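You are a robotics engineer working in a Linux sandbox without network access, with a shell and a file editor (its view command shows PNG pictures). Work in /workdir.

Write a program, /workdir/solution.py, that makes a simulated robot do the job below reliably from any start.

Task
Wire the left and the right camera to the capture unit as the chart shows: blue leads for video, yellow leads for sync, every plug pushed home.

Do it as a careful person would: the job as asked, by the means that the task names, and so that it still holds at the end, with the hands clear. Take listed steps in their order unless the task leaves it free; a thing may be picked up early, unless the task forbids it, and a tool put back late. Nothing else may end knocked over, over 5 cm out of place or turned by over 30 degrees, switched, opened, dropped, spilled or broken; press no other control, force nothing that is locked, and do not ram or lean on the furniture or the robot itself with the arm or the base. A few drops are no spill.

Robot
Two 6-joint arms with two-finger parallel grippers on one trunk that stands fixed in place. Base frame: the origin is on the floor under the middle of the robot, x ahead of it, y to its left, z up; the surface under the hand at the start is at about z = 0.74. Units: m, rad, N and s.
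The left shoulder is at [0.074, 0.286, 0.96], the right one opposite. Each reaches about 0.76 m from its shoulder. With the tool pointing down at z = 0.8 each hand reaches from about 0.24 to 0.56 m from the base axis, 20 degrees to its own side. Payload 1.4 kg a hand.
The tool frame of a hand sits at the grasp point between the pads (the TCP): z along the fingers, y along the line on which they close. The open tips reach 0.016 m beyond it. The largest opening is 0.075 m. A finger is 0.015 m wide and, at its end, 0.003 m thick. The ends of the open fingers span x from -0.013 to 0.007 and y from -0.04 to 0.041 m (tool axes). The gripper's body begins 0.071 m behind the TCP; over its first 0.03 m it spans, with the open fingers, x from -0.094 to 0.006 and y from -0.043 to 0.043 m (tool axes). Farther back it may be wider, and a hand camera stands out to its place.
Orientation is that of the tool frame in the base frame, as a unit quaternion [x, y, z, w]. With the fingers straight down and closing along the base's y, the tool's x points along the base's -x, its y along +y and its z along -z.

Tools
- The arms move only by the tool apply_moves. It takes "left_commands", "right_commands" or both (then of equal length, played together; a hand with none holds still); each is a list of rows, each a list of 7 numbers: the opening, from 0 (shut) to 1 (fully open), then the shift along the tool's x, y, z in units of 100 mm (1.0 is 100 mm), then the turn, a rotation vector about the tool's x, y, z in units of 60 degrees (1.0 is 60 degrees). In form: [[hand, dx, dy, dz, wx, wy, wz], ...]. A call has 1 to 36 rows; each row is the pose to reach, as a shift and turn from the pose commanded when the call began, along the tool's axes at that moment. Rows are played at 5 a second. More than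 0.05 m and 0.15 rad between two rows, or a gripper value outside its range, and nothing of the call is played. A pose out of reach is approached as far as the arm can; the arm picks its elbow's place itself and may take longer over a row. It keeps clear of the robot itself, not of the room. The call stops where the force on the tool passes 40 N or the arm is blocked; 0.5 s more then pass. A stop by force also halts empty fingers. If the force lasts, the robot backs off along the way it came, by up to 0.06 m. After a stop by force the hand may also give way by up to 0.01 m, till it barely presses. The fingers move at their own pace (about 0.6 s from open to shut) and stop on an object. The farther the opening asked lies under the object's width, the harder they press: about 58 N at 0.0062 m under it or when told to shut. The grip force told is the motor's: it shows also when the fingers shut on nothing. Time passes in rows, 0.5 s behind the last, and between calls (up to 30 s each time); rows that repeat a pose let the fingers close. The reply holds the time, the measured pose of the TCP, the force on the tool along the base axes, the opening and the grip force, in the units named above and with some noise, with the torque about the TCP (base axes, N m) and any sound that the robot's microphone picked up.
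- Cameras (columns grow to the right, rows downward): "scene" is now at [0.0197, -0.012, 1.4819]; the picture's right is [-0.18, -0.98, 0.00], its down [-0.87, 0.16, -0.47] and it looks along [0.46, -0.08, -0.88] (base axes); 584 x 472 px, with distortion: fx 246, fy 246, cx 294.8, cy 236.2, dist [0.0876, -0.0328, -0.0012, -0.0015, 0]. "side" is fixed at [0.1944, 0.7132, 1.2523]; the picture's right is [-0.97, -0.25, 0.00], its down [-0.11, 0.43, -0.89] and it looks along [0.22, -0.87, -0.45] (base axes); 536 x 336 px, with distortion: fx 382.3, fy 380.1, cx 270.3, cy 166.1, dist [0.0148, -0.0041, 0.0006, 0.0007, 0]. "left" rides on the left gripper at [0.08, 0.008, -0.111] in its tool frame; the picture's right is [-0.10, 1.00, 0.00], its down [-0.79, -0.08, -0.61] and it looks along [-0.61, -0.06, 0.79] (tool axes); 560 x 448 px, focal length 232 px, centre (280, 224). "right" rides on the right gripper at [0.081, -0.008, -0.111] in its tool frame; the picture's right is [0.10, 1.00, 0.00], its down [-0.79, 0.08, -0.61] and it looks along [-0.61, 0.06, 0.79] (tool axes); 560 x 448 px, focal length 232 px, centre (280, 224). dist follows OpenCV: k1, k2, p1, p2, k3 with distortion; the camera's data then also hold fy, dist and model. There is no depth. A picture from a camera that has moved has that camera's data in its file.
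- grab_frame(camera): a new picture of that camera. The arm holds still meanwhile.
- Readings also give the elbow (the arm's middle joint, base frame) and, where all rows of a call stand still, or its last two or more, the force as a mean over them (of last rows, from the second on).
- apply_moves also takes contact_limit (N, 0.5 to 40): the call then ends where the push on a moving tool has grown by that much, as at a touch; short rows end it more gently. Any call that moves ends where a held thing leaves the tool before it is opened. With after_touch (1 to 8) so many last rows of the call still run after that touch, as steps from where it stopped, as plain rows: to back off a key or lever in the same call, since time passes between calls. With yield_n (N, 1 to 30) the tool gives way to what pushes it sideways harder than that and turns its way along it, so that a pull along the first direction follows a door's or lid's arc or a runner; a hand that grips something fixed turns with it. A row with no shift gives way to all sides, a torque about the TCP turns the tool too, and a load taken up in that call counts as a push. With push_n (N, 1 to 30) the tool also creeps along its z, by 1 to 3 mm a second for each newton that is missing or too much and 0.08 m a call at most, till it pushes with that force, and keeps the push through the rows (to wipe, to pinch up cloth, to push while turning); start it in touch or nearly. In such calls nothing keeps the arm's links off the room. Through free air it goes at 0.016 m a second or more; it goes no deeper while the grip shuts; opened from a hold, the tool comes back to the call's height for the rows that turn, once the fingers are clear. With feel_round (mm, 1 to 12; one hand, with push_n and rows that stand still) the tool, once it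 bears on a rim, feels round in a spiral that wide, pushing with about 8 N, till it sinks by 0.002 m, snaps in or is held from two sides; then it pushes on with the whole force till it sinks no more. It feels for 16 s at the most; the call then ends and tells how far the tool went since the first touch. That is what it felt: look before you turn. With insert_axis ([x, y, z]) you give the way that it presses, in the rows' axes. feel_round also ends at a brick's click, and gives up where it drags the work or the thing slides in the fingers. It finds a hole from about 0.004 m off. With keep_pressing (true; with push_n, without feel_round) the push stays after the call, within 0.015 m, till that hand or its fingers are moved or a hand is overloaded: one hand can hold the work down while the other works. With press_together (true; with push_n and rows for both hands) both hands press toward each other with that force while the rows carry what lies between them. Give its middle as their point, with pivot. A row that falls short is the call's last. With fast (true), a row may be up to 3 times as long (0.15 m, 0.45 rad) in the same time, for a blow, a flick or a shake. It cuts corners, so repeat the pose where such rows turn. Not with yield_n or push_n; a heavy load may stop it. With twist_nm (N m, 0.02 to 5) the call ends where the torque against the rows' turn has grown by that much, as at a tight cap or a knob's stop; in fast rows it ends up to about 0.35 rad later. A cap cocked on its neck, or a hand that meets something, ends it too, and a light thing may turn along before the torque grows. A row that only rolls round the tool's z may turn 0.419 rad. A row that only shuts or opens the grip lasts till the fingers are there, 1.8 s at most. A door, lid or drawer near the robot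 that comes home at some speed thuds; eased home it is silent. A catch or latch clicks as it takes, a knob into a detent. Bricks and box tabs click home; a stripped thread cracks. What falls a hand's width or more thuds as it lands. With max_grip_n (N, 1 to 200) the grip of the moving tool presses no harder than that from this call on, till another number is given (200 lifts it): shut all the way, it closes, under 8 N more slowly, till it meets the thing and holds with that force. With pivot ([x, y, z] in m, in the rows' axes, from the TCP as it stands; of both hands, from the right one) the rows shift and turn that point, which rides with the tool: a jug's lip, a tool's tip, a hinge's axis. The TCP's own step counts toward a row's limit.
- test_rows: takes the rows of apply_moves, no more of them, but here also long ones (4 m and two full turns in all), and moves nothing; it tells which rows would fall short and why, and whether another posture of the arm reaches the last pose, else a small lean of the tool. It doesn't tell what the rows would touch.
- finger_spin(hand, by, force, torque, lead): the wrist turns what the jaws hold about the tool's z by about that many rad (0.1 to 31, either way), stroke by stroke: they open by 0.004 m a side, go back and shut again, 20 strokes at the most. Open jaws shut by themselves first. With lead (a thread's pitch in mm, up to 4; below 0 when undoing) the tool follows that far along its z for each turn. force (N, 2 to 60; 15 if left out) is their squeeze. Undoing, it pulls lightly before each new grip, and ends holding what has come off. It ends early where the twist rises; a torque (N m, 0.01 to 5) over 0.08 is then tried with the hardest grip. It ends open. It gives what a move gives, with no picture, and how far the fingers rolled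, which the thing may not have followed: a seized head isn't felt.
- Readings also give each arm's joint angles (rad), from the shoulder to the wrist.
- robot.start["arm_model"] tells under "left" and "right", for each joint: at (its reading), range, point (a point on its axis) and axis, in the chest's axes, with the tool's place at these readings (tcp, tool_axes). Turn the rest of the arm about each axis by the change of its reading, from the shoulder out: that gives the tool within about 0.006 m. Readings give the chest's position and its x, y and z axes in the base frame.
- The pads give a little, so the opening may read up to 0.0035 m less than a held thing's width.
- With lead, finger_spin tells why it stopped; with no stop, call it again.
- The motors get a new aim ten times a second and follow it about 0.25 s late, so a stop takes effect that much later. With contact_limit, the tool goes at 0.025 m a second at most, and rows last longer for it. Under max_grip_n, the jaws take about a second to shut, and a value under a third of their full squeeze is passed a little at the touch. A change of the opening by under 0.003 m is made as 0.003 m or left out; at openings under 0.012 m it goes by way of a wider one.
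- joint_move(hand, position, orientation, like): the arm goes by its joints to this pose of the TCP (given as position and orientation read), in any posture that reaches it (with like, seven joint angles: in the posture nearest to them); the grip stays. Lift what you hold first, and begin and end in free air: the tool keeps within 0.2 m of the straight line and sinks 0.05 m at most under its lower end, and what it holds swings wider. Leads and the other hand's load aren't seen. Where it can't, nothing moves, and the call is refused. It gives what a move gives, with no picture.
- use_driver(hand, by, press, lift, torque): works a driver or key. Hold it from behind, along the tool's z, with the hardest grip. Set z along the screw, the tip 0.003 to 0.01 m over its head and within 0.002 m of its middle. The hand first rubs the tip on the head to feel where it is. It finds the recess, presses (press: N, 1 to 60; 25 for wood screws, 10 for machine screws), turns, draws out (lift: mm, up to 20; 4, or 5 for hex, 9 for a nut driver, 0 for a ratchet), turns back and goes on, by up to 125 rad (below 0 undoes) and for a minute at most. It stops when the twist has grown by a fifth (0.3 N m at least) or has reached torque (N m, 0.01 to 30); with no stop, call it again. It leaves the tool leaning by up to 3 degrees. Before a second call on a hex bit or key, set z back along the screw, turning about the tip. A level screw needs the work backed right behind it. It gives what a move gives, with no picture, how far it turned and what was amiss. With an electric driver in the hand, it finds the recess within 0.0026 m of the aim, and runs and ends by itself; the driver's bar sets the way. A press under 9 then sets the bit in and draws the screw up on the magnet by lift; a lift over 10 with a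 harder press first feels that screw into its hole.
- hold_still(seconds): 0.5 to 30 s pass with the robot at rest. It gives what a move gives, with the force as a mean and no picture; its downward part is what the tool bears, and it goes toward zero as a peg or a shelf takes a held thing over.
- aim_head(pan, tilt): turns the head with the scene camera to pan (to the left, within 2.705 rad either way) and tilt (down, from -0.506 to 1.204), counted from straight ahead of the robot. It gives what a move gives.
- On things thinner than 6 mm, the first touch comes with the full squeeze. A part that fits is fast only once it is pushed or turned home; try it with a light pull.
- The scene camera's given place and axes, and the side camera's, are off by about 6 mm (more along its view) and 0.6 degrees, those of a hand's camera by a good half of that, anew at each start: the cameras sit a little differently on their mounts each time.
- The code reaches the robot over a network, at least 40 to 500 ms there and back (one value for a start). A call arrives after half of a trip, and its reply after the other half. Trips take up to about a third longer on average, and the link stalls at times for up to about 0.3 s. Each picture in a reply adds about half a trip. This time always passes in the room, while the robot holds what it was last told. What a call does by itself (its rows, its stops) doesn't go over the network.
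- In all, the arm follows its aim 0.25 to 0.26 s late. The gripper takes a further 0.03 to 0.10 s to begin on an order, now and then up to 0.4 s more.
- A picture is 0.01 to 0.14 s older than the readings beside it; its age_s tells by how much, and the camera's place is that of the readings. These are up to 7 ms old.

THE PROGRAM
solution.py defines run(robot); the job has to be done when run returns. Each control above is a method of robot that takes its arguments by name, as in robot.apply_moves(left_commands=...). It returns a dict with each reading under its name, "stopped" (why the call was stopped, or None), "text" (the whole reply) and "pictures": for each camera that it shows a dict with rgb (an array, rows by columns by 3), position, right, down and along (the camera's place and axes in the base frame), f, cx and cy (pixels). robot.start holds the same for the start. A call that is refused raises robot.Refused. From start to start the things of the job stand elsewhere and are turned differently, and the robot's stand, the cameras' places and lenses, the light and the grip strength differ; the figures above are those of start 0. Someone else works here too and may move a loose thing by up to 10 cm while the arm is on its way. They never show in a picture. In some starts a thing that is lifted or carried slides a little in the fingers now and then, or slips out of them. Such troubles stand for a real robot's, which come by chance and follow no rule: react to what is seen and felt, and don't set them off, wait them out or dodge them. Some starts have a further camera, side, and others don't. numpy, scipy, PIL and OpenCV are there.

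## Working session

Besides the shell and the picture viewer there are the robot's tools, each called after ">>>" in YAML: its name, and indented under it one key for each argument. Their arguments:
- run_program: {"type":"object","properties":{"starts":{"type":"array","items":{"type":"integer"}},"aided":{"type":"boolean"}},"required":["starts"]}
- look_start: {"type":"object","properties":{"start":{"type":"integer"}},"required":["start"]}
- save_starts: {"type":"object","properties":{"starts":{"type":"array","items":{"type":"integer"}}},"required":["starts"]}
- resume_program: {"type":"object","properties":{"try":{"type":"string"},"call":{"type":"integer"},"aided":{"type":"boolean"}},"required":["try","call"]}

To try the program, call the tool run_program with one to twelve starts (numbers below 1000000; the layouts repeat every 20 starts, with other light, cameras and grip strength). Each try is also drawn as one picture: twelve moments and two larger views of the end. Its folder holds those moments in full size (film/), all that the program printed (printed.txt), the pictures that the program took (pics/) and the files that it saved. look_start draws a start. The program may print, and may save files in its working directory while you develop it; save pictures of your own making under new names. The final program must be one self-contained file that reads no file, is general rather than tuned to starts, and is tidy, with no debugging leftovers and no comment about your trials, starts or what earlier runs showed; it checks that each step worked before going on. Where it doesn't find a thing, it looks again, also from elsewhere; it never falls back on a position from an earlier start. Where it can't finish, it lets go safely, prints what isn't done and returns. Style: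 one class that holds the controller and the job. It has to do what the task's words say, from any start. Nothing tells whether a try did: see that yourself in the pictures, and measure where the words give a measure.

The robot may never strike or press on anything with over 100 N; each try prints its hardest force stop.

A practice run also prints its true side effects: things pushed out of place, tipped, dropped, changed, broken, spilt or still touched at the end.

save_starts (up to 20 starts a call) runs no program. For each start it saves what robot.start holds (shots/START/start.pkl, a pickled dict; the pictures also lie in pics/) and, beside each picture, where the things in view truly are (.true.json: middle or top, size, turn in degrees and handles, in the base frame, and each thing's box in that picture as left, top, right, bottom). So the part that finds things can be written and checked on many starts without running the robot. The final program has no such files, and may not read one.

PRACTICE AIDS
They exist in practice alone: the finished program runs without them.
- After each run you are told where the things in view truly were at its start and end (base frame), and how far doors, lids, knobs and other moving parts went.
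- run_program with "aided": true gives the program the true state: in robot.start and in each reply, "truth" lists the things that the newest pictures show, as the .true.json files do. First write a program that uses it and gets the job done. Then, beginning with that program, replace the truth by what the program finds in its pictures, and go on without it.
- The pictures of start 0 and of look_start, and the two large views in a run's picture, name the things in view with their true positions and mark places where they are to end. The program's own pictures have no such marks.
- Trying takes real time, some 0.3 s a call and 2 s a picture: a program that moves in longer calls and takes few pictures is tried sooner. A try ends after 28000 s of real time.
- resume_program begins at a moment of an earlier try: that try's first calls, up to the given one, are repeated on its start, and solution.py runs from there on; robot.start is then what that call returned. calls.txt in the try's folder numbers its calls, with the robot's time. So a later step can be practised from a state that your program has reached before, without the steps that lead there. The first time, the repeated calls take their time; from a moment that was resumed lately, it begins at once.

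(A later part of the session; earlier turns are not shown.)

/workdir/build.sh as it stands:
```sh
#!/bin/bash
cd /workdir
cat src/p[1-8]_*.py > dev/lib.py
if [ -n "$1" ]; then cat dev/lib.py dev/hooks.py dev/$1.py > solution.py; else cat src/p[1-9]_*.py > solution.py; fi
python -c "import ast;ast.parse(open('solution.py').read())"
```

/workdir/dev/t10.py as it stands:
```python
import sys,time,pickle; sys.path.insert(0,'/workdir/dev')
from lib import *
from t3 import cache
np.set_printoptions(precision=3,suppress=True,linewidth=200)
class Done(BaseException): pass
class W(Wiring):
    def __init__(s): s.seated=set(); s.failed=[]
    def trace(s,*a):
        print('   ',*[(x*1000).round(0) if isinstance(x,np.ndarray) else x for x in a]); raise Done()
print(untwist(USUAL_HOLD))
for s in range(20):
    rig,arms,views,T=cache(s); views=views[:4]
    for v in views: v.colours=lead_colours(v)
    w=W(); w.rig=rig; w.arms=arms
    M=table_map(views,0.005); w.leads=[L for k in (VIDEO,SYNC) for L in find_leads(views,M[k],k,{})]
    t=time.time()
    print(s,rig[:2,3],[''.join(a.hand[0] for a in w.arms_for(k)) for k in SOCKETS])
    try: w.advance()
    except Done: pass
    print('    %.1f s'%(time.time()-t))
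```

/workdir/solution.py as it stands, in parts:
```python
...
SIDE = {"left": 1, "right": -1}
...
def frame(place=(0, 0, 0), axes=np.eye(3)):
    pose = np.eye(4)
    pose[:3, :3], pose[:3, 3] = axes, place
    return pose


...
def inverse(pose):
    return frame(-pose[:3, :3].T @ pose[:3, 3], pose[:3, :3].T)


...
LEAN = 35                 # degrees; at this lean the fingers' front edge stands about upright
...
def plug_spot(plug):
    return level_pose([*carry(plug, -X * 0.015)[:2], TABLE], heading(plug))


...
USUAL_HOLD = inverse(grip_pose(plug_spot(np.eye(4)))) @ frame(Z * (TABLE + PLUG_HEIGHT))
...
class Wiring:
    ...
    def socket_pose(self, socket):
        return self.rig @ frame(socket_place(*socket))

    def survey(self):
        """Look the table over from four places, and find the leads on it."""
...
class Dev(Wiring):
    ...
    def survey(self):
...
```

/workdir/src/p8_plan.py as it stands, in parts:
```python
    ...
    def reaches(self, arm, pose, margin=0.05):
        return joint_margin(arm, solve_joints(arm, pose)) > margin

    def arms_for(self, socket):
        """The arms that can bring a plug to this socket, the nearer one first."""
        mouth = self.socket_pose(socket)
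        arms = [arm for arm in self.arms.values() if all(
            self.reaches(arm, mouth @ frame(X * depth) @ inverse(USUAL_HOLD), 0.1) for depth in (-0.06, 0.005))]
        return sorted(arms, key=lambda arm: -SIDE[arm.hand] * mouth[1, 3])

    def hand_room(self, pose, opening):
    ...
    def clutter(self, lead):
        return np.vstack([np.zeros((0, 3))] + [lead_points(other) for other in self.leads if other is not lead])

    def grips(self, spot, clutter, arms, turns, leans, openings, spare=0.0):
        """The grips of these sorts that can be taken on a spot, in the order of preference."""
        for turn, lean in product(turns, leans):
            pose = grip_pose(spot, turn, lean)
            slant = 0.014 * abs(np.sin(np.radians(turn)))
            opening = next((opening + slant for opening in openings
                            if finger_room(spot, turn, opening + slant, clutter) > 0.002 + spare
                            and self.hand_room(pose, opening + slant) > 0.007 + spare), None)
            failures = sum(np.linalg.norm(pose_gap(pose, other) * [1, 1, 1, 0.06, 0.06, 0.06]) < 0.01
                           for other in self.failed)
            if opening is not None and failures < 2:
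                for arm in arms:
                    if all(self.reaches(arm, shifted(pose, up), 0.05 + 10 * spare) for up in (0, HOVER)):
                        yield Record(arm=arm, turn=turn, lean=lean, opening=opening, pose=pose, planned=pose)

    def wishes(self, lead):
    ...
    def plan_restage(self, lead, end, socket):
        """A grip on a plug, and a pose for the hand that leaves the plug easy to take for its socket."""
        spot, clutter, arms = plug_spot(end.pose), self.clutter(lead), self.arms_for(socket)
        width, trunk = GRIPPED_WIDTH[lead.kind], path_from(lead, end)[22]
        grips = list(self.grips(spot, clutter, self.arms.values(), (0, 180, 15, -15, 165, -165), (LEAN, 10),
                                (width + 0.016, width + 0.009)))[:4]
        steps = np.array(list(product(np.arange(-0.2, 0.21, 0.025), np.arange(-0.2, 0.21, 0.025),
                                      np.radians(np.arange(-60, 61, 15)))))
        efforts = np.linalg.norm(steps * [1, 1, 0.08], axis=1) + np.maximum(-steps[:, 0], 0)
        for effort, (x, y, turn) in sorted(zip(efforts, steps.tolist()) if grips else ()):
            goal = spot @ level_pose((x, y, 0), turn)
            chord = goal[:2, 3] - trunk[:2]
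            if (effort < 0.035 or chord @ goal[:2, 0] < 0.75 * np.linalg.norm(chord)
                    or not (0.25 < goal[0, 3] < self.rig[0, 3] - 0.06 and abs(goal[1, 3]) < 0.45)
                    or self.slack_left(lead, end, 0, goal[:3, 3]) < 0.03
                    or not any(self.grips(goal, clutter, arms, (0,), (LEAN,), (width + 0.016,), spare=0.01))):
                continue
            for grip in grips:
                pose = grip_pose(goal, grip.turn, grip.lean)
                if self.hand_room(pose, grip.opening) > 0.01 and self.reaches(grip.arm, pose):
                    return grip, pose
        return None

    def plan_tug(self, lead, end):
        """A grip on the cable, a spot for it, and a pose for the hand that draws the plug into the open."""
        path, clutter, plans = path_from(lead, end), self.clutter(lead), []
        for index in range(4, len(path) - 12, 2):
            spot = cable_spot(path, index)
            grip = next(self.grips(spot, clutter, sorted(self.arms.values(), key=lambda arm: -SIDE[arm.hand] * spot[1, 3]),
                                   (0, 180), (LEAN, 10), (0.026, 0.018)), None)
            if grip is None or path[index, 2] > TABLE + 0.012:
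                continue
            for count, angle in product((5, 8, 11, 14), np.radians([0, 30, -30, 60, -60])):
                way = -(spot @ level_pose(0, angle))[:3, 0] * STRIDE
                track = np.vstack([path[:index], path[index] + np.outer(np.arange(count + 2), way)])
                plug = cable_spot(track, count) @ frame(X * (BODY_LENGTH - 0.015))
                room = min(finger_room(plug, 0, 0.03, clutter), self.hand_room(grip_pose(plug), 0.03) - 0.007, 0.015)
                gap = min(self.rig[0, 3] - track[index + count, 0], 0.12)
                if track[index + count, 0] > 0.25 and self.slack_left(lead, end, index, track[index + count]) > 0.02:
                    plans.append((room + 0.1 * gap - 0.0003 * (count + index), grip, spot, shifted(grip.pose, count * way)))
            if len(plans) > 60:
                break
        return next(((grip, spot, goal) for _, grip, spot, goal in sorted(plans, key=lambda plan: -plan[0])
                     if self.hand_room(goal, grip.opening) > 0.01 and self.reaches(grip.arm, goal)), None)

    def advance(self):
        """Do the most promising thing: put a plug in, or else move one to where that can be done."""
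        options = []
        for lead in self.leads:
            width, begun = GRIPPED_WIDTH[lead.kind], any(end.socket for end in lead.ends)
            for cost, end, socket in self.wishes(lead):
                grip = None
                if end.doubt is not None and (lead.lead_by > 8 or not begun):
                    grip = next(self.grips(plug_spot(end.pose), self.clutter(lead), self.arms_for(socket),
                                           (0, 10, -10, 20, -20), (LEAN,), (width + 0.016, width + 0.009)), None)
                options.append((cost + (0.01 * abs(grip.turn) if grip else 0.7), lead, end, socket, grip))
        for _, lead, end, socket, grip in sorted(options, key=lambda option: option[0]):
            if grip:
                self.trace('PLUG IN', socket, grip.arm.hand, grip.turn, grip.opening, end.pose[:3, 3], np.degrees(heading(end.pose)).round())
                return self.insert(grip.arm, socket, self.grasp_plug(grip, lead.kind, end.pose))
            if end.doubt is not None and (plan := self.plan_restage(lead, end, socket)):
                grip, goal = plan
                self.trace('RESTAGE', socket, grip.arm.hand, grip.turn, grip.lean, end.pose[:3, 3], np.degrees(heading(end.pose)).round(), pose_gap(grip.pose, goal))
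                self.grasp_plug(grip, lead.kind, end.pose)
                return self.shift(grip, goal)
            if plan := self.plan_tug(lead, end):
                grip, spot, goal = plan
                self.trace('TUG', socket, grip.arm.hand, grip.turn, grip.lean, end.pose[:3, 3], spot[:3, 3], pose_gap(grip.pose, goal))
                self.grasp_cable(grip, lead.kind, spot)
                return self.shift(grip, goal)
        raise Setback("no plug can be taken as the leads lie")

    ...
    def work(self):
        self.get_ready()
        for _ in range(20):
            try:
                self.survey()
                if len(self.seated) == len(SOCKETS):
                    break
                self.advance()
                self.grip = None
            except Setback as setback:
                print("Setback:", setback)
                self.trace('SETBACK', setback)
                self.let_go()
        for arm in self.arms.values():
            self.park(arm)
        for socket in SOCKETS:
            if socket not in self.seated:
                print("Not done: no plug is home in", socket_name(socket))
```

```bash
cd /workdir; python - <<'E'
p='/workdir/src/p8_plan.py'; s=open(p).read()
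s=s.replace('''        """The arms that can bring a plug to this socket, the nearer one first."""
        mouth = self.socket_pose(socket)
        arms = [arm for arm in self.arms.values() if all(
            self.reaches(arm, mouth @ frame(X * depth) @ inverse(USUAL_HOLD), 0.1) for depth in (-0.06, 0.005))]
        return sorted(arms, key=lambda arm: -SIDE[arm.hand] * mouth[1, 3])
''','''        """The arms that can bring a plug to this socket."""
        mouth = self.socket_pose(socket)
        return [arm for arm in self.arms.values() if all(
            self.reaches(arm, mouth @ frame(X * depth) @ inverse(USUAL_HOLD), 0.1) for depth in (-0.06, 0.005))]
''')
s=s.replace('''        """The grips of these sorts that can be taken on a spot, in the order of preference."""
        for turn''','''        """The grips of these sorts that can be taken on a spot, the easiest first."""
        grips = []
        for turn''')
s=s.replace('''                        yield Record(arm=arm, turn=turn, lean=lean, opening=opening, pose=pose, planned=pose)
''','''                        cost = (35 * slant + 0.6 * max(0, -SIDE[arm.hand] * spot[1, 3]) + 0.3 * failures
                                + 15 * (openings[0] + slant - opening) + 0.05 * (abs(turn) > 90) + 0.05 * (lean != LEAN))
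                        grips.append(Record(arm=arm, turn=turn, lean=lean, opening=opening, cost=cost,
                                            pose=pose, planned=pose))
        return sorted(grips, key=lambda grip: grip.cost)
''')
s=s.replace('''        grips = list(self.grips(spot, clutter, self.arms.values(), (0, 180, 15, -15, 165, -165), (LEAN, 10),
                                (width + 0.016, width + 0.009)))[:4]''','''        grips = self.grips(spot, clutter, self.arms.values(), (0, 180, 15, -15, 165, -165), (LEAN, 10),
                           (width + 0.016, width + 0.009))[:6]''')
s=s.replace("or not any(self.grips(goal, clutter, arms, (0,), (LEAN,), (width + 0.016,), spare=0.01))):","or not self.grips(goal, clutter, arms, (0,), (LEAN,), (width + 0.016,), spare=0.01)):")
s=s.replace('''            grip = next(self.grips(spot, clutter, sorted(self.arms.values(), key=lambda arm: -SIDE[arm.hand] * spot[1, 3]),
                                   (0, 180), (LEAN, 10), (0.026, 0.018)), None)
''','''            grip = next(iter(self.grips(spot, clutter, self.arms.values(), (0, 180), (LEAN, 10), (0.026, 0.018))), None)
''')
s=s.replace('''                    grip = next(self.grips(plug_spot(end.pose), self.clutter(lead), self.arms_for(socket),
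                                           (0, 10, -10, 20, -20), (LEAN,), (width + 0.016, width + 0.009)), None)
                options.append((cost + (0.01 * abs(grip.turn) if grip else 0.7), lead, end, socket, grip))''','''                    grip = next(iter(self.grips(plug_spot(end.pose), self.clutter(lead), self.arms_for(socket),
                                                (0, 10, -10, 20, -20), (LEAN,), (width + 0.016, width + 0.009))), None)
                options.append((cost + (grip.cost if grip else 0.7), lead, end, socket, grip))''')
open(p,'w').write(s)
p='/workdir/src/p8_plan.py'; s=open(p).read()
s=s.replace("for _ in range(20):\n            try:\n                self.survey()","for _ in range(16):\n            try:\n                self.survey()")
open(p,'w').write(s)
E
./build.sh x_job; python -m pyflakes solution.py 2>&1 | head; sed -i 's/for s in range(20):/for s in (0,5,14):/' dev/t10.py; python dev/t10.py
```

```text
python3.13: No module named pyflakes
[-0.015  0.     0.022  0.    -2.531  0.   ]
0 [ 0.477 -0.117] ['l', 'lr', 'r', 'lr', 'lr', 'r', 'r', 'r']
    PLUG IN ('camera', 'right', 1) right 0 0.0284 [ 384. -388.  747.] -90.0
    0.6 s
5 [0.521 0.092] ['l', 'l', 'r', 'l', 'l', 'lr', 'r', 'lr']
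    PLUG IN ('camera', 'left', 1) left -20 0.033188282006559364 [491. 462. 747.] 102.0
    0.6 s
14 [ 0.555 -0.023] ['l', 'lr', 'r', 'lr', 'l', 'lr', 'r', 'lr']
    PLUG IN ('camera', 'right', 1) right 20 0.033188282006559364 [ 573. -394.  747.] -78.0
    0.6 s
```

>>> run_program:
  starts: [0,1,5,8]
  aided: true

```text
start 0: the program ran to its end; ended at 1152 s after 488 calls; force stops 0; side effects: none; picture: runs/011_start0/film.png
truly, at the start (base frame, m): video lead middle [0.243, -0.04, 0.743]; video plug middle [0.263, 0.208, 0.747], turned -5.0 degrees; video plug middle [0.222, -0.288, 0.747], turned 175.0 degrees; sync lead middle [0.395, -0.036, 0.743]; sync plug middle [0.367, 0.223, 0.747], turned 4.0 degrees; sync plug middle [0.423, -0.295, 0.747], turned -175.0 degrees; video lead middle [0.325, -0.03, 0.743]; video plug middle [0.333, 0.219, 0.747], turned -2.0 degrees; video plug middle [0.316, -0.278, 0.747], turned 178.0 degrees; sync lead middle [0.401, -0.11, 0.746]; sync plug middle [0.411, 0.151, 0.747], turned 177.0 degrees; sync plug middle [0.401, -0.371, 0.747], turned 1.0 degrees
truly, at the end (base frame, m): video lead middle [0.243, -0.04, 0.743]; video plug middle [0.263, 0.208, 0.747], turned -5.0 degrees; video plug middle [0.222, -0.288, 0.747], turned 175.0 degrees; sync lead middle [0.352, -0.006, 0.767]; sync plug middle [0.473, 0.112, 0.8], turned -90.0 degrees; sync plug middle [0.473, -0.136, 0.795], turned -90.0 degrees; video lead middle [0.351, 0.062, 0.768]; video plug middle [0.472, 0.148, 0.8], turned -91.0 degrees; video plug middle [0.472, -0.032, 0.795], turned -90.0 degrees; sync lead middle [0.343, -0.278, 0.774]; sync plug middle [0.473, -0.188, 0.795], turned -89.0 degrees; sync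 plug middle [0.473, -0.368, 0.8], turned -93.0 degrees
Setback: the plug does not go into the right camera's sync socket
Setback: the fingers do not land on the plug
Setback: the plug does not go into the right camera's sync socket on the unit
Setback: a video cable is no longer where it was seen
Setback: a video cable is no longer where it was seen
Setback: the fingers came down on something
Setback: the right arm was stopped
Setback: the right arm was stopped
Not done: no plug is home in the right camera's video socket
Not done: no plug is home in the right camera's video socket on the unit
seated 6 surveys 16

start 1: the program ran to its end; ended at 1133 s after 523 calls; force stops 0; side effects: none; picture: runs/011_start1/film.png
truly, at the start (base frame, m): video lead middle [0.241, 0.099, 0.743]; video plug middle [0.233, 0.348, 0.747], turned 2.0 degrees; video plug middle [0.249, -0.149, 0.747], turned -178.0 degrees; sync lead middle [0.298, 0.073, 0.743]; sync plug middle [0.294, 0.334, 0.747], turned 1.0 degrees; sync plug middle [0.302, -0.188, 0.747], turned -179.0 degrees; video lead middle [0.444, 0.109, 0.743]; video plug middle [0.435, 0.358, 0.747], turned 3.0 degrees; video plug middle [0.45, -0.139, 0.747], turned -178.0 degrees; sync lead middle [0.392, 0.003, 0.743]; sync plug middle [0.394, 0.263, 0.747], turned 8.0 degrees; sync plug middle [0.361, -0.256, 0.747], turned 173.0 degrees
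truly, at the end (base frame, m): video lead middle [0.235, 0.099, 0.743]; video plug middle [0.233, 0.348, 0.747], turned 2.0 degrees; video plug middle [0.219, -0.148, 0.747], turned 172.0 degrees; sync lead middle [0.298, 0.073, 0.743]; sync plug middle [0.294, 0.334, 0.747], turned 1.0 degrees; sync plug middle [0.301, -0.188, 0.747], turned -178.0 degrees; video lead middle [0.35, 0.21, 0.768]; video plug middle [0.472, 0.297, 0.799], turned -88.0 degrees; video plug middle [0.473, 0.118, 0.795], turned -90.0 degrees; sync lead middle [0.281, -0.207, 0.76]; sync plug middle [0.322, -0.101, 0.748], turned -79.0 degrees; sync plug middle [0.473, -0.218, 0.8], turned -90.0 degrees
Setback: the plug does not go into the left camera's video socket
Setback: the plug does not go into the right camera's sync socket
Setback: the fingers came down on something
Setback: the fingers came down on something
Setback: the fingers came down on something
Setback: a sync plug is not between the fingers
Setback: the right arm was stopped
Setback: the right arm was stopped
Not done: no plug is home in the right camera's video socket
Not done: no plug is home in the right camera's video socket on the unit
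Not done: no plug is home in the left camera's sync socket
Not done: no plug is home in the left camera's sync socket on the unit
Not done: no plug is home in the right camera's sync socket on the unit
seated 3 surveys 16

start 5: the program ran to its end; ended at 768 s after 319 calls; force stops 0; side effects: none; picture: runs/011_start5/film.png
truly, at the start (base frame, m): video lead middle [0.294, 0.138, 0.743]; video plug middle [0.304, 0.386, 0.747], turned -2.0 degrees; video plug middle [0.285, -0.111, 0.747], turned 178.0 degrees; sync lead middle [0.453, 0.162, 0.744]; sync plug middle [0.388, 0.414, 0.747], turned 12.0 degrees; sync plug middle [0.51, -0.092, 0.747], turned -169.0 degrees; video lead middle [0.418, 0.029, 0.744]; video plug middle [0.479, 0.266, 0.748], turned -25.0 degrees; video plug middle [0.409, -0.219, 0.747], turned -178.0 degrees; sync lead middle [0.494, 0.194, 0.743]; sync plug middle [0.511, 0.447, 0.747], turned 13.0 degrees; sync plug middle [0.44, -0.057, 0.747], turned 175.0 degrees
truly, at the end (base frame, m): video lead middle [0.294, 0.138, 0.743]; video plug middle [0.304, 0.386, 0.747], turned -2.0 degrees; video plug middle [0.285, -0.111, 0.747], turned 178.0 degrees; sync lead middle [0.411, 0.149, 0.746]; sync plug middle [0.379, 0.405, 0.747], turned -173.0 degrees; sync plug middle [0.494, -0.092, 0.747], turned 28.0 degrees; video lead middle [0.399, 0.02, 0.759]; video plug middle [0.437, 0.242, 0.748], turned -31.0 degrees; video plug middle [0.522, -0.132, 0.8], turned -91.0 degrees; sync lead middle [0.419, 0.17, 0.766]; sync plug middle [0.523, 0.312, 0.8], turned -90.0 degrees; sync plug middle [0.523, 0.064, 0.795], turned -89.0 degrees
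Setback: the fingers came down on something
Setback: the fingers came down on something
Setback: the fingers came down on something
Setback: the fingers came down on something
Setback: the fingers came down on something
Setback: the fingers came down on something
Setback: the fingers came down on something
Setback: the fingers came down on something
Setback: the fingers came down on something
Setback: the fingers came down on something
Setback: the fingers came down on something
Setback: the fingers came down on something
Setback: the fingers came down on something
Not done: no plug is home in the left camera's video socket
Not done: no plug is home in the left camera's video socket on the unit
Not done: no plug is home in the right camera's video socket on the unit
Not done: no plug is home in the right camera's sync socket
Not done: no plug is home in the right camera's sync socket on the unit
seated 3 surveys 16

start 8: the program ran to its end; ended at 889 s after 382 calls; force stops 0; side effects: none; picture: runs/011_start8/film.png
truly, at the start (base frame, m): video lead middle [0.29, 0.163, 0.743]; video plug middle [0.304, 0.411, 0.747], turned -3.0 degrees; video plug middle [0.276, -0.085, 0.747], turned 177.0 degrees; sync lead middle [0.333, 0.014, 0.743]; sync plug middle [0.351, 0.274, 0.747], turned -4.0 degrees; sync plug middle [0.313, -0.247, 0.747], turned 176.0 degrees; video lead middle [0.386, -0.068, 0.743]; video plug middle [0.376, 0.18, 0.747], turned 2.0 degrees; video plug middle [0.394, -0.317, 0.747], turned -178.0 degrees; sync lead middle [0.488, 0.053, 0.743]; sync plug middle [0.492, 0.314, 0.747], turned -1.0 degrees; sync plug middle [0.483, -0.207, 0.747], turned 179.0 degrees
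truly, at the end (base frame, m): video lead middle [0.29, 0.163, 0.743]; video plug middle [0.304, 0.411, 0.747], turned -3.0 degrees; video plug middle [0.276, -0.085, 0.747], turned 177.0 degrees; sync lead middle [0.332, 0.014, 0.743]; sync plug middle [0.351, 0.274, 0.747], turned -4.0 degrees; sync plug middle [0.313, -0.247, 0.747], turned 176.0 degrees; video lead middle [0.409, -0.057, 0.767]; video plug middle [0.522, 0.066, 0.795], turned -90.0 degrees; video plug middle [0.522, -0.182, 0.8], turned -90.0 degrees; sync lead middle [0.419, 0.024, 0.743]; sync plug middle [0.528, 0.21, 0.747], turned -71.0 degrees; sync plug middle [0.48, -0.211, 0.747], turned -152.0 degrees
Setback: the plug does not go into the right camera's sync socket
Setback: the fingers came down on something
Setback: a video plug is not between the fingers
Setback: the fingers came down on something
Setback: a sync plug is not between the fingers
Setback: a sync plug is not between the fingers
Setback: a sync plug is not between the fingers
Setback: a sync plug is not between the fingers
Setback: a sync plug is not between the fingers
Setback: a sync plug is not between the fingers
Setback: a sync plug is not between the fingers
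Setback: a sync plug is not between the fingers
Setback: a sync plug is not between the fingers
Setback: a sync plug is not between the fingers
Not done: no plug is home in the left camera's video socket
Not done: no plug is home in the left camera's video socket on the unit
Not done: no plug is home in the left camera's sync socket
Not done: no plug is home in the left camera's sync socket on the unit
Not done: no plug is home in the right camera's sync socket
Not done: no plug is home in the right camera's sync socket on the unit
seated 2 surveys 16
```

```bash
cd /workdir; ls; ls src dev runs | head -100; wc -l src/*.py
```

```text
build.sh
dev
pics
runs
shots
solution.py
src
start0
view
dev:
E.pkl
E2.pkl
a1.py
a2.py
a3.py
a4.py
a5.py
a6.py
a7.py
a8.py
ba.py
ba2.py
base.py
base2.py
cache0.pkl
cache1.pkl
cache10.pkl
cache11.pkl
cache12.pkl
cache13.pkl
cache14.pkl
cache15.pkl
cache16.pkl
cache17.pkl
cache18.pkl
cache19.pkl
cache2.pkl
cache3.pkl
cache4.pkl
cache5.pkl
cache6.pkl
cache7.pkl
cache8.pkl
cache9.pkl
hooks.py
lib.py
logs.py
mont.py
old
plugviews.pkl
t1.py
t10.py
t2.py
t3.py
t4.py
t5.py
t6.py
t7.py
t8.py
t9.py
v1.py
v2.py
v3.py
v4.py
vis0.py
x_job.py
x_pick.py
x_push.py
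x_survey.py
x_tol.py

runs:
002_start0
003_start0
004_start0
005_start0
005_start1
005_start2
005_start3
005_start4
005_start5
005_start6
005_start7
005_start8
005_start9
006_start10
006_start11
006_start12
006_start13
006_start14
006_start15
006_start16
006_start17
006_start18
006_start19
007_start12
007_start8
008_start12
008_start16
008_start8
009_start8
010_start8
011_start0
011_start1
011_start5
011_start8

src:
p1_geometry.py
  223 src/p1_geometry.py
  251 src/p2_vision.py
  119 src/p3_leads.py
  109 src/p4_trace.py
   61 src/p5_grips.py
  233 src/p6_motion.py
  174 src/p7_handling.py
  159 src/p8_plan.py
    4 src/p9_run.py
 1333 total
```

```bash
cd /workdir; cat src/p1_geometry.py src/p2_vision.py
```

```text
"""Wire a stereo pair of cameras to its capture unit with four patch leads.

All seeing is done with the two hand cameras. The rig (unit and cameras) is the
reference: every picture that shows it also calibrates the arm that took it.
The joints are soft and sticky, so moves and pushes are planned joint by joint.
"""
from contextlib import suppress
from itertools import product
from types import SimpleNamespace as Record

import cv2
import numpy as np

X, Y, Z = np.eye(3)
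HANDS = ("left", "right")
SIDE = {"left": 1, "right": -1}
TABLE = 0.74
FULL_OPENING = 0.075


# ---------------------------------------------------------------- geometry

def rotation(vector):
    return cv2.Rodrigues(np.asarray(vector, float))[0]


def rotation_vector(matrix):
    axis = np.array([matrix[2, 1] - matrix[1, 2], matrix[0, 2] - matrix[2, 0],
                     matrix[1, 0] - matrix[0, 1]]) / 2
    sine = np.linalg.norm(axis)
    return axis * np.arctan2(sine, (np.trace(matrix) - 1) / 2) / max(sine, 1e-12)


def frame(place=(0, 0, 0), axes=np.eye(3)):
    pose = np.eye(4)
    pose[:3, :3], pose[:3, 3] = axes, place
    return pose


def squared_up(axes):
    u, _, vt = np.linalg.svd(axes)
    return u @ vt


def quaternion_axes(quaternion):
    vector, w = np.array(quaternion[:3], float), quaternion[3]
    sine = np.linalg.norm(vector)
    return rotation(vector * 2 * np.arctan2(sine, w) / max(sine, 1e-12))


def twist(step):
    """The pose that a small shift and rotation vector lead to."""
    return frame(step[:3], rotation(step[3:]))


def untwist(pose):
    return np.r_[pose[:3, 3], rotation_vector(pose[:3, :3])]


def inverse(pose):
    return frame(-pose[:3, :3].T @ pose[:3, 3], pose[:3, :3].T)


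def carry(pose, points):
    return np.asarray(points) @ pose[:3, :3].T + pose[:3, 3]


def shifted(pose, shift):
    return frame(pose[:3, 3] + shift, pose[:3, :3])


def pose_gap(start, end):
    """Shift and rotation vector from one pose to another, in the outer axes."""
    return np.r_[end[:3, 3] - start[:3, 3], rotation_vector(end[:3, :3] @ start[:3, :3].T)]


def heading(pose):
    return np.arctan2(pose[1, 0], pose[0, 0])


def wrapped(angle):
    return (angle + np.pi) % (2 * np.pi) - np.pi


def level_pose(place, yaw):
    return frame(place, rotation(Z * yaw))


def hand_pose(place, yaw, lean):
    """A tool pose whose fingers point down, leaning forward toward yaw."""
    return frame(place, rotation(Z * yaw) @ rotation(-Y * lean) @ np.diag([-1.0, 1.0, -1.0]))


def hand_yaw(pose):
    return np.arctan2(-pose[0, 1], pose[1, 1])


def spread(shift, degrees):
    """Covariance of a pose from its uncertainty in metres and in degrees."""
    return np.diag(np.r_[np.ones(3) * shift, np.radians(np.ones(3) * degrees)] ** 2)


# ---------------------------------------------------------------- one arm

MOVING_JOINTS = [0, 1, 3, 4, 5, 6]
STIFFNESS = np.array([80.0, 80.0, 80.0, 10.0, 10.0, 10.0])   # N m / rad
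STICTION = np.array([5, 21, 17, 19, 16, 12]) / 1000          # rad that a joint trails its aim
BACKLASH = np.array([3.0, 1.5, 0.0, 0.0, 3.0, 1.7]) / 1000
# What is calibrated: joint zeros, sag, the arm's base and the camera's mount.
CALIBRATION_SPREAD = np.r_[[0.035] * 6, [0.04] * 3, 0.02, 0.02, 0.008, 0.02, 0.02, 0.05,
                           [0.0015] * 3, [0.006] * 3]
MODEL_NOISE = spread(0.0004, 0.12)


def nominal_mount(hand):
    along = np.array([-0.6092, -0.0595 * SIDE[hand], 0.7908])
    right = np.array([-0.0975 * SIDE[hand], 0.9952, 0.0])
    return frame((0.080, 0.008 * SIDE[hand], -0.111),
                 squared_up(np.column_stack([right, np.cross(along, right), along])))


def new_arm(start, hand):
    model = start["arm_model"][hand]
    chest = np.array(start["chest position"])
    axes = np.array(model["axis"])[MOVING_JOINTS]
    zero = np.array(model["at"])[MOVING_JOINTS]
    tool = frame(model["tcp"] + chest, squared_up(np.array(model["tool_axes"]).T))
    return Record(
        hand=hand, zero=zero, tool=tool, limits=np.array(model["range"])[MOVING_JOINTS],
        points=np.array(model["point"])[MOVING_JOINTS] + chest, axes=axes / np.linalg.norm(axes, axis=1)[:, None],
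        mount=nominal_mount(hand),
        calibration=np.zeros(len(CALIBRATION_SPREAD)), covariance=np.diag(CALIBRATION_SPREAD ** 2),
        sightings=[], trim=np.eye(4), q=zero.copy(), aim=zero.copy(), slack=np.zeros(6),
        trail=np.array([-STICTION, STICTION]), opening=1.0, width=FULL_OPENING, force=np.zeros(3),
        gains=np.ones(3))


def forward(arm, q):
    """The tool's pose by the motors, and its Jacobian."""
    pose, axes, points = np.eye(4), np.empty((6, 3)), np.empty((6, 3))
    for i, angle in enumerate(q - arm.zero):
        axes[i], points[i] = pose[:3, :3] @ arm.axes[i], carry(pose, arm.points[i])
        turn = rotation(arm.axes[i] * angle)
        pose = pose @ frame(arm.points[i] - turn @ arm.points[i], turn)
    pose = pose @ arm.tool
    return pose, np.vstack([np.cross(axes, pose[:3, 3] - points).T, axes.T])


def modelled_camera(arm, q, calibration):
    """Where the hand's camera is at these angles of the links."""
    q = q + calibration[:6]
    q[1:4] += calibration[6:9] * forward(arm, q)[1][2, 1:4]
    base = frame(arm.points[0]) @ twist(calibration[9:15]) @ frame(-arm.points[0])
    return base @ forward(arm, q)[0] @ arm.mount @ twist(calibration[15:])


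def true_camera(arm, q=None):
    """The model's camera, trimmed by the newest picture. The links lag the motors by the gears' slack."""
    return modelled_camera(arm, arm.q - arm.slack if q is None else q, arm.calibration) @ arm.trim


def true_tool(arm, q=None):
    return true_camera(arm, q) @ inverse(arm.mount)


def solve_joints(arm, pose, q=None):
    """Joint angles, near q if given, that truly give this tool pose, or None."""
    if q is None:
        toward, sense = pose[:3, 3] - arm.points[0], arm.axes[0, 2]
        bearing = np.arctan2(toward[1], toward[0])
        q = [sense * bearing, 0.6, 1.6, 0.6, np.pi / 2, sense * wrapped(bearing - hand_yaw(pose))]
    q = np.array(q)
    for _ in range(25):
        error = pose_gap(true_tool(arm, q), pose)
        if np.abs(error).max() < 3e-5:
            return q
        jacobian = forward(arm, q)[1]
        step = np.linalg.solve(jacobian.T @ jacobian + 1e-5 * np.eye(6), jacobian.T @ error)
        q += step / max(1.0, np.abs(step).max() / 0.4)
    return None


def joint_margin(arm, q):
    """How far the nearest joint is from its limit, or the elbow from being straight."""
    if q is None:
        return -1.0
    return min((q - arm.limits[:, 0]).min(), (arm.limits[:, 1] - q).min(), q[2] - 0.45)


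def note_joints(arm, q, pose):
    """Take up a reading of the motors, refined with the more finely read pose of the tool."""
    reckoned, jacobian = forward(arm, q)
    weighted = jacobian.T / np.r_[[0.00015] * 3, [0.001] * 3] ** 2
    q = q + np.linalg.solve(weighted @ jacobian + np.eye(6) / 0.0008 ** 2, weighted @ pose_gap(reckoned, pose))
    arm.slack, arm.q = np.clip(arm.slack + q - arm.q, -BACKLASH, BACKLASH), q


def calibration_jacobian(arm, q):
    back = inverse(modelled_camera(arm, q, arm.calibration))
    return np.array([untwist(back @ modelled_camera(arm, q, arm.calibration + 1e-5 * unit)) / 1e-5
                     for unit in np.eye(len(arm.calibration))]).T


def camera_covariance(arm):
    jacobian = calibration_jacobian(arm, arm.q - arm.slack)
    return jacobian @ arm.covariance @ jacobian.T + MODEL_NOISE


def calibrate(arm, camera, information):
    """Fit the arm's model to all places at which its camera was seen to be, this one included."""
    q = arm.q - arm.slack
    weight = information - information @ np.linalg.solve(np.linalg.inv(MODEL_NOISE) + information, information)
    arm.sightings.append(Record(q=q, camera=camera, weight=weight, jacobian=calibration_jacobian(arm, q)))
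    for tolerance in (1e9, 60.0, 20.0, 20.0):
        normal = np.diag(CALIBRATION_SPREAD ** -2)
        pull = -normal @ arm.calibration
        for seen in arm.sightings:
            error = untwist(inverse(modelled_camera(arm, seen.q, arm.calibration)) @ seen.camera)
            weighted = seen.jacobian.T @ seen.weight / (1 + error @ seen.weight @ error / tolerance)
            normal, pull = normal + weighted @ seen.jacobian, pull + weighted @ error
        arm.covariance = np.linalg.inv(normal)
        arm.calibration = arm.calibration + arm.covariance @ pull
    arm.trim = inverse(modelled_camera(arm, q, arm.calibration)) @ camera

# ---------------------------------------------------------------- pictures

BLUE, YELLOW, LIGHT, DARK, NOT_GREEN, THIN_LINE = range(6)
CHANNELS = np.array([[-1, 0, 1], [0.5, 0.5, -1], [1 / 3] * 3, [-1 / 3] * 3, [0.5, -1, 0.5], [1 / 3] * 3], np.float32)
TABLE_COLOUR = np.array([105, 121, 106])
FINGER_TIP = np.array([0.006, 0.0, 0.016])    # the fingers' rear corner, lowest when the hand leans
# A finger's outer rear edge and its inner front edge: x, y beyond half the opening, z.
FINGER_BACK = np.array([[6, 2.77, 16.44], [6, 4.14, 9], [6, 7.62, -10.48], [6, 23.57, -48.75], [6, 23.73, -60]]) / 1000
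FINGER_FRONT = np.array([[-5, 0.03, 16], [-20, 0.27, 0], [-45, 2.32, -26]]) / 1000


def new_view(picture, gains=1.0):
    rgb = np.asarray(picture["rgb"], np.float32)[..., :3] * np.float32(gains)
    return Record(rgb=rgb, f=picture["f"], centre=np.array([picture["cx"], picture["cy"]]) - 0.5,
                  channels=np.ascontiguousarray(np.vstack(np.moveaxis(rgb @ CHANNELS.T, 2, 0))),
                  size=np.array(rgb.shape[1::-1]), hidden=np.zeros(rgb.shape[:2], np.uint8), pose=None)


def project(view, points):
    """Pixels of points given in the camera's frame."""
    return points[..., :2] / np.maximum(points[..., 2:], 1e-3) * view.f + view.centre


def pixels(view, points):
    return project(view, carry(inverse(view.pose), points))


def sample(image, uv, interpolation=cv2.INTER_LINEAR):
    uv = np.clip(uv, -10, 30000).astype(np.float32)
    return cv2.remap(image, uv[..., 0], uv[..., 1], interpolation)


def in_sight(view, uv, border=5):
    inside = ((uv >= border) & (uv < view.size - 1 - border)).all(-1)
    spot = np.where(inside[..., None], uv, 0).round().astype(int)
    return inside & (view.hidden[spot[..., 1], spot[..., 0]] == 0)


def colour_gains(view):
    """Gains that give the table its usual green, and so undo the camera's colour cast."""
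    uv = pixels(view, np.stack(np.meshgrid(np.arange(0.24, 0.5, 0.01), np.arange(-0.45, 0.45, 0.01), [TABLE]), -1))
    columns, rows = uv[in_sight(view, uv)].astype(int).T
    return TABLE_COLOUR / np.median(view.rgb[rows, columns], axis=0)


def fill_hull(mask, uv):
    hull = cv2.convexHull(np.clip(uv * 16, -1e5, 1e5).astype(np.int32))
    cv2.fillConvexPoly(mask, hull, 1, shift=4)


def finger_line(line, side, width):
    return (line + Y * width / 2) * [1, side, 1]


def gripper_mask(view, mount, width):
    mask = np.zeros_like(view.hidden)
    parts = [[(x, y, z) for x in (0.004, -0.09) for y in (-0.044, 0.044) for z in (-0.066, -0.09)],
             [(x, y, z) for x in (-0.015, -0.07) for y in (-0.033, 0.033) for z in (-0.08, -0.17)]]
    for side in (1, -1):
        back, front = finger_line(FINGER_BACK, side, width), finger_line(FINGER_FRONT, side, width)
        inner = finger_line(FINGER_BACK * [1, 0, 1], side, width)
        parts += [[*back[:3], *inner[:3], *front[:2]], [*back[2:], *inner[2:], *front[1:]],
                  finger_line(np.array([(x, y, z) for x in (0.007, -0.05) for y in (-width / 2, 0.026)
                                        for z in (-0.059, -0.066)]), side, width)]
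    for part in parts:
        fill_hull(mask, project(view, carry(inverse(mount), part)))
    return mask


def grown(mask, radius):
    return cv2.dilate(mask, cv2.getStructuringElement(cv2.MORPH_ELLIPSE, (2 * radius + 1,) * 2))


def find_edges(view, uv, normals, channel, reach):
    """How far along each normal the picture's edge lies, and whether there is one."""
    steps = np.arange(-reach - 2.5, reach + 2.51, 0.25)
    profile = 0
    for aside in (-0.7, 0, 0.7):
        spots = uv[:, None] + steps[:, None] * normals[:, None] + aside * normals[:, None, ::-1] * [-1, 1]
        spots = np.clip(spots, 1, view.size - 3)
        spots[..., 1] += view.size[1] * channel[:, None]
        profile = profile + sample(view.channels, spots, cv2.INTER_CUBIC) / 3
    k = np.arange(-10, 11) * 0.25
    step_kernel = k * np.exp(-k ** 2)
    line_kernel = (1 - 2 * k ** 2) * np.exp(-k ** 2)
    windows = np.lib.stride_tricks.sliding_window_view(profile, len(k), axis=1)
    answer = np.where(channel[:, None] == THIN_LINE, windows @ (2 * line_kernel / np.abs(line_kernel).sum()),
                      windows @ (2 * step_kernel / np.abs(step_kernel).sum()))
    steps = steps[11:-11]
    before, middle, after = answer[:, :-2], answer[:, 1:-1], answer[:, 2:]
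    peaks = (middle >= before) & (middle > after)
    best = np.arange(len(uv)), (peaks * middle * np.exp(-0.5 * (steps / reach) ** 2)).argmax(1)
    a, b, c = before[best], middle[best], after[best]
    return steps[best[1]] + 0.125 * (a - c) / np.minimum(a - 2 * b + c, -1e-6), peaks[best] & (b > 5)


def fit_outline(view, outline, guess, covariance, reaches, start=np.zeros(6)):
    """Move a model, posed in the camera's frame, onto the picture's edges.

    outline(pose) gives its edge points, their inward normals in the picture and their channels.
    """
    prior, step = np.linalg.inv(covariance), start.copy()
    fit = Record(pose=guess, step=step, information=np.zeros((6, 6)), hits=0, share=0.0)
    for reach in reaches:
        pose = guess @ twist(step)
        points, normals, channel = outline(pose)
        seen = carry(pose, points)
        uv = project(view, seen)
        keep = in_sight(view, uv) & (seen[:, 2] > 0.02)
        if keep.sum() < 8:
            return fit
        points, normals, channel, seen, uv = points[keep], normals[keep], channel[keep], seen[keep], uv[keep]
        offset, found = find_edges(view, uv, normals, channel, reach)
        pull = np.c_[normals, -(normals * seen[:, :2]).sum(1) / seen[:, 2]] * view.f / seen[:, 2:] @ pose[:3, :3]
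        jacobian = np.c_[pull, np.cross(points, pull)]
        change = np.zeros(6)
        for tolerance in reach * np.array([1.0, 0.5, 0.3, 0.2, 0.2]):
            weighted = jacobian.T * found / (1 + ((offset - jacobian @ change) / tolerance) ** 2) / 0.5 ** 2
            change = np.linalg.solve(weighted @ jacobian + prior, weighted @ offset - prior @ step)
        step = untwist(twist(step) @ twist(change))
    good = found & (np.abs(offset - jacobian @ change) < 0.6)
    return Record(pose=guess @ twist(step), step=step, information=weighted @ jacobian,
                  hits=int(good.sum()), share=float(good.mean()))


def edge(start, end, inward, facing, channel, count):
    """Rows of point, direction, inward direction, the face's normal and channel."""
    start, end = np.array(start, float), np.array(end, float)
    points = start + ((np.arange(count) + 0.5) / count)[:, None] * (end - start)
    rest = np.r_[(end - start) / np.linalg.norm(end - start), inward, facing, channel]
    return np.hstack([points, np.tile(rest, (count, 1))])


def rectangle(middle, up, half_width, half_height, channel, long_count, short_count):
    wide, high, facing = Y * half_width, up * half_height, np.cross(up, Y)
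    return np.vstack([rows for s in (1, -1) for rows in (
        edge(middle + s * high - 0.85 * wide, middle + s * high + 0.85 * wide, -s * up, facing, channel, long_count),
        edge(middle + s * wide - 0.7 * high, middle + s * wide + 0.7 * high, -s * Y, facing, channel, short_count))])


def circle(middle, radius, channel):
    out = np.array([np.cos(a) * Y + np.sin(a) * Z for a in np.arange(8) * np.pi / 4])
    return np.hstack([middle + radius * out, np.cross(X, out), -out, np.tile(np.r_[-X, channel], (8, 1))])


def edges_outline(view, edges, placed=np.eye(4)):
    """The outline, for fit_outline, of a table of edges that is placed in the fitted frame."""
    points = carry(placed, edges[:, :3])
    along, inward, facing = (edges[:, k:k + 3] @ placed[:3, :3].T for k in (3, 6, 9))
    channel = edges[:, 12].astype(int)

    def outline(pose):
        sight = inverse(pose)[:3, 3] - points
        front = (sight * facing).sum(1) / np.linalg.norm(sight, axis=1) > np.where(channel >= DARK, 0.05, 0.25)
        uv, ahead, inside = (project(view, carry(pose, points + 1e-4 * way)) for way in (0, along, inward))
        normals = (ahead - uv)[:, ::-1] * [-1, 1]
        normals *= (np.sign((normals * (inside - uv)).sum(1)) / (np.linalg.norm(normals, axis=1) + 1e-12))[:, None]
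        return points[front], normals[front], channel[front]
    return outline


def finger_edges(width):
    rows = []
    for side in (1, -1):
        back, front = finger_line(FINGER_BACK, side, width), finger_line(FINGER_FRONT, side, width)
        rows += [edge(a, b, -side * Y, X, DARK, n) for a, b, n in zip(back, back[1:], (4, 6, 20, 10))]
        rows += [edge(a, b, side * Y, X, DARK, 10) for a, b in zip(front, front[1:])]
        rows.append(edge(back[0] - side * 0.0004 * Y, back[0] - side * 0.0012 * Y, -Z, X, DARK, 5))
    return np.vstack(rows)


# ---------------------------------------------------------------- the rig
# Its frame lies on the table under the middle of the unit's face; x points into the sockets.

VIDEO, SYNC = BLUE, YELLOW
KIND_NAME = {VIDEO: "video", SYNC: "sync"}
UNIT_HEIGHT, CAMERA_HEIGHT, CAMERA_OFFSET = 0.055, 0.060, 0.240


def socket_place(device, hand, kind):
    """The socket for one camera's video or sync, on that camera or on the unit."""
    if device == "unit":
        return np.array([0, (0.052 if kind == VIDEO else -0.052) + 0.026 * SIDE[hand], UNIT_HEIGHT])
    return np.array([0, CAMERA_OFFSET * SIDE[hand] + (0.018 if kind == VIDEO else -0.018), CAMERA_HEIGHT])


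def rig_edges():
    rows = [rectangle(Z * (UNIT_HEIGHT - 0.037), Z, 0.055, 0.0055, DARK, 20, 3)]
    for hand in HANDS:
        for kind in (VIDEO, SYNC):
            unit, camera = socket_place("unit", hand, kind), socket_place("camera", hand, kind)
            rows += [rectangle(unit + Z * 0.021, Z, 0.021, 0.005, kind, 10, 3),
                     rectangle(unit + [0.01856, 0, 0.03545], X, 0.0232, 0.0087, kind, 8, 3),
                     rectangle(camera + Z * 0.0201, Z, 0.01475, 0.0052, kind, 8, 3)]
            if kind == VIDEO:
                rows += [rectangle(unit, Z, 0.00655, 0.0045, DARK, 4, 3),
                         rectangle(camera, Z, 0.0068, 0.0049, THIN_LINE, 4, 3)]
            else:
                rows += [circle(unit, 0.0021, DARK), circle(camera, 0.0025, THIN_LINE)]
        middle = np.array([0, CAMERA_OFFSET * SIDE[hand], CAMERA_HEIGHT])
        rows += [rectangle(middle + [0.0305, 0, 0.0306], X, 0.02825, 0.0116, LIGHT, 10, 5),
                 edge(middle + [0.001, -0.031, -0.0189], middle + [0.001, 0.031, -0.0189], Z, -X, DARK, 14)]
        for s in (1, -1):
            rows += [edge(middle + [0.002, s * 0.0357, -0.015], middle + [0.002, s * 0.0357, 0.026], -s * Y, -s * Y, DARK, 8),
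                     edge(middle + [0.004, s * 0.0357, -0.0189], middle + [0.062, s * 0.0357, -0.0189], Z, s * Y, DARK, 10)]
    return np.vstack(rows)


RIG_EDGES = rig_edges()


def colour_maps(view, blur):
    """How blue and how yellow each pixel is, whatever its brightness."""
    rgb = cv2.GaussianBlur(view.rgb, (0, 0), blur)
    red, green, blue = np.moveaxis(rgb / (rgb.sum(2, keepdims=True) + 45), 2, 0)
    return blue - (red + green) / 2, np.minimum(red, green) - blue


def rig_guesses(view, tilt, count):
    """Places of the rig at which its coloured labels best match the picture, if the camera is off by this tilt."""
    blue, yellow = colour_maps(view, 1.2)
    tint = np.clip(blue, 0, 0.12) - np.clip(yellow - 0.05, 0, 0.12)
    tint = np.where(view.hidden, 0, tint).astype(np.float32)
    marks, weights = [], []
    for hand in HANDS:
        for kind in (VIDEO, SYNC):
            unit, camera = socket_place("unit", hand, kind), socket_place("camera", hand, kind)
            sign = 1 if kind == VIDEO else -1
            for aside in (-Y, Y):
                marks += [unit + Z * 0.021 + 0.014 * aside, unit + [0.0186, 0, 0.035] + 0.014 * aside,
                          unit + 0.014 * aside, unit + [0.045, 0, 0.035] + 0.014 * aside]
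                weights += [sign, sign, -sign, -sign]
            marks += [camera + Z * 0.02, camera]
            weights += [sign, -sign]
    xs, ys = np.arange(0.38, 0.72, 0.005), np.arange(-0.3, 0.3, 0.006)
    grid = np.stack(np.meshgrid(xs, ys, [TABLE], indexing="ij"), -1).reshape(-1, 3)
    tilted = frame(view.pose[:3, 3], rotation(tilt)) @ frame(-view.pose[:3, 3])
    guesses = []
    for yaw in np.radians(np.arange(-24, 25, 3)):
        spots = carry(tilted, grid[:, None] + np.array(marks) @ rotation(Z * yaw).T)
        score = sample(tint, pixels(view, spots)) @ weights
        guesses.append((score.max(), tilted @ level_pose(grid[score.argmax()], yaw)))
    return [pose for _, pose in sorted(guesses, key=lambda guess: -guess[0])[:count]]


def fit_rig(view, rig, covariance, reaches, start=np.zeros(6)):
    """The fit's step is what the rig seems to have moved about the camera."""
    return fit_outline(view, edges_outline(view, RIG_EDGES, inverse(view.pose) @ rig), np.eye(4),
                       covariance, reaches, start)
```

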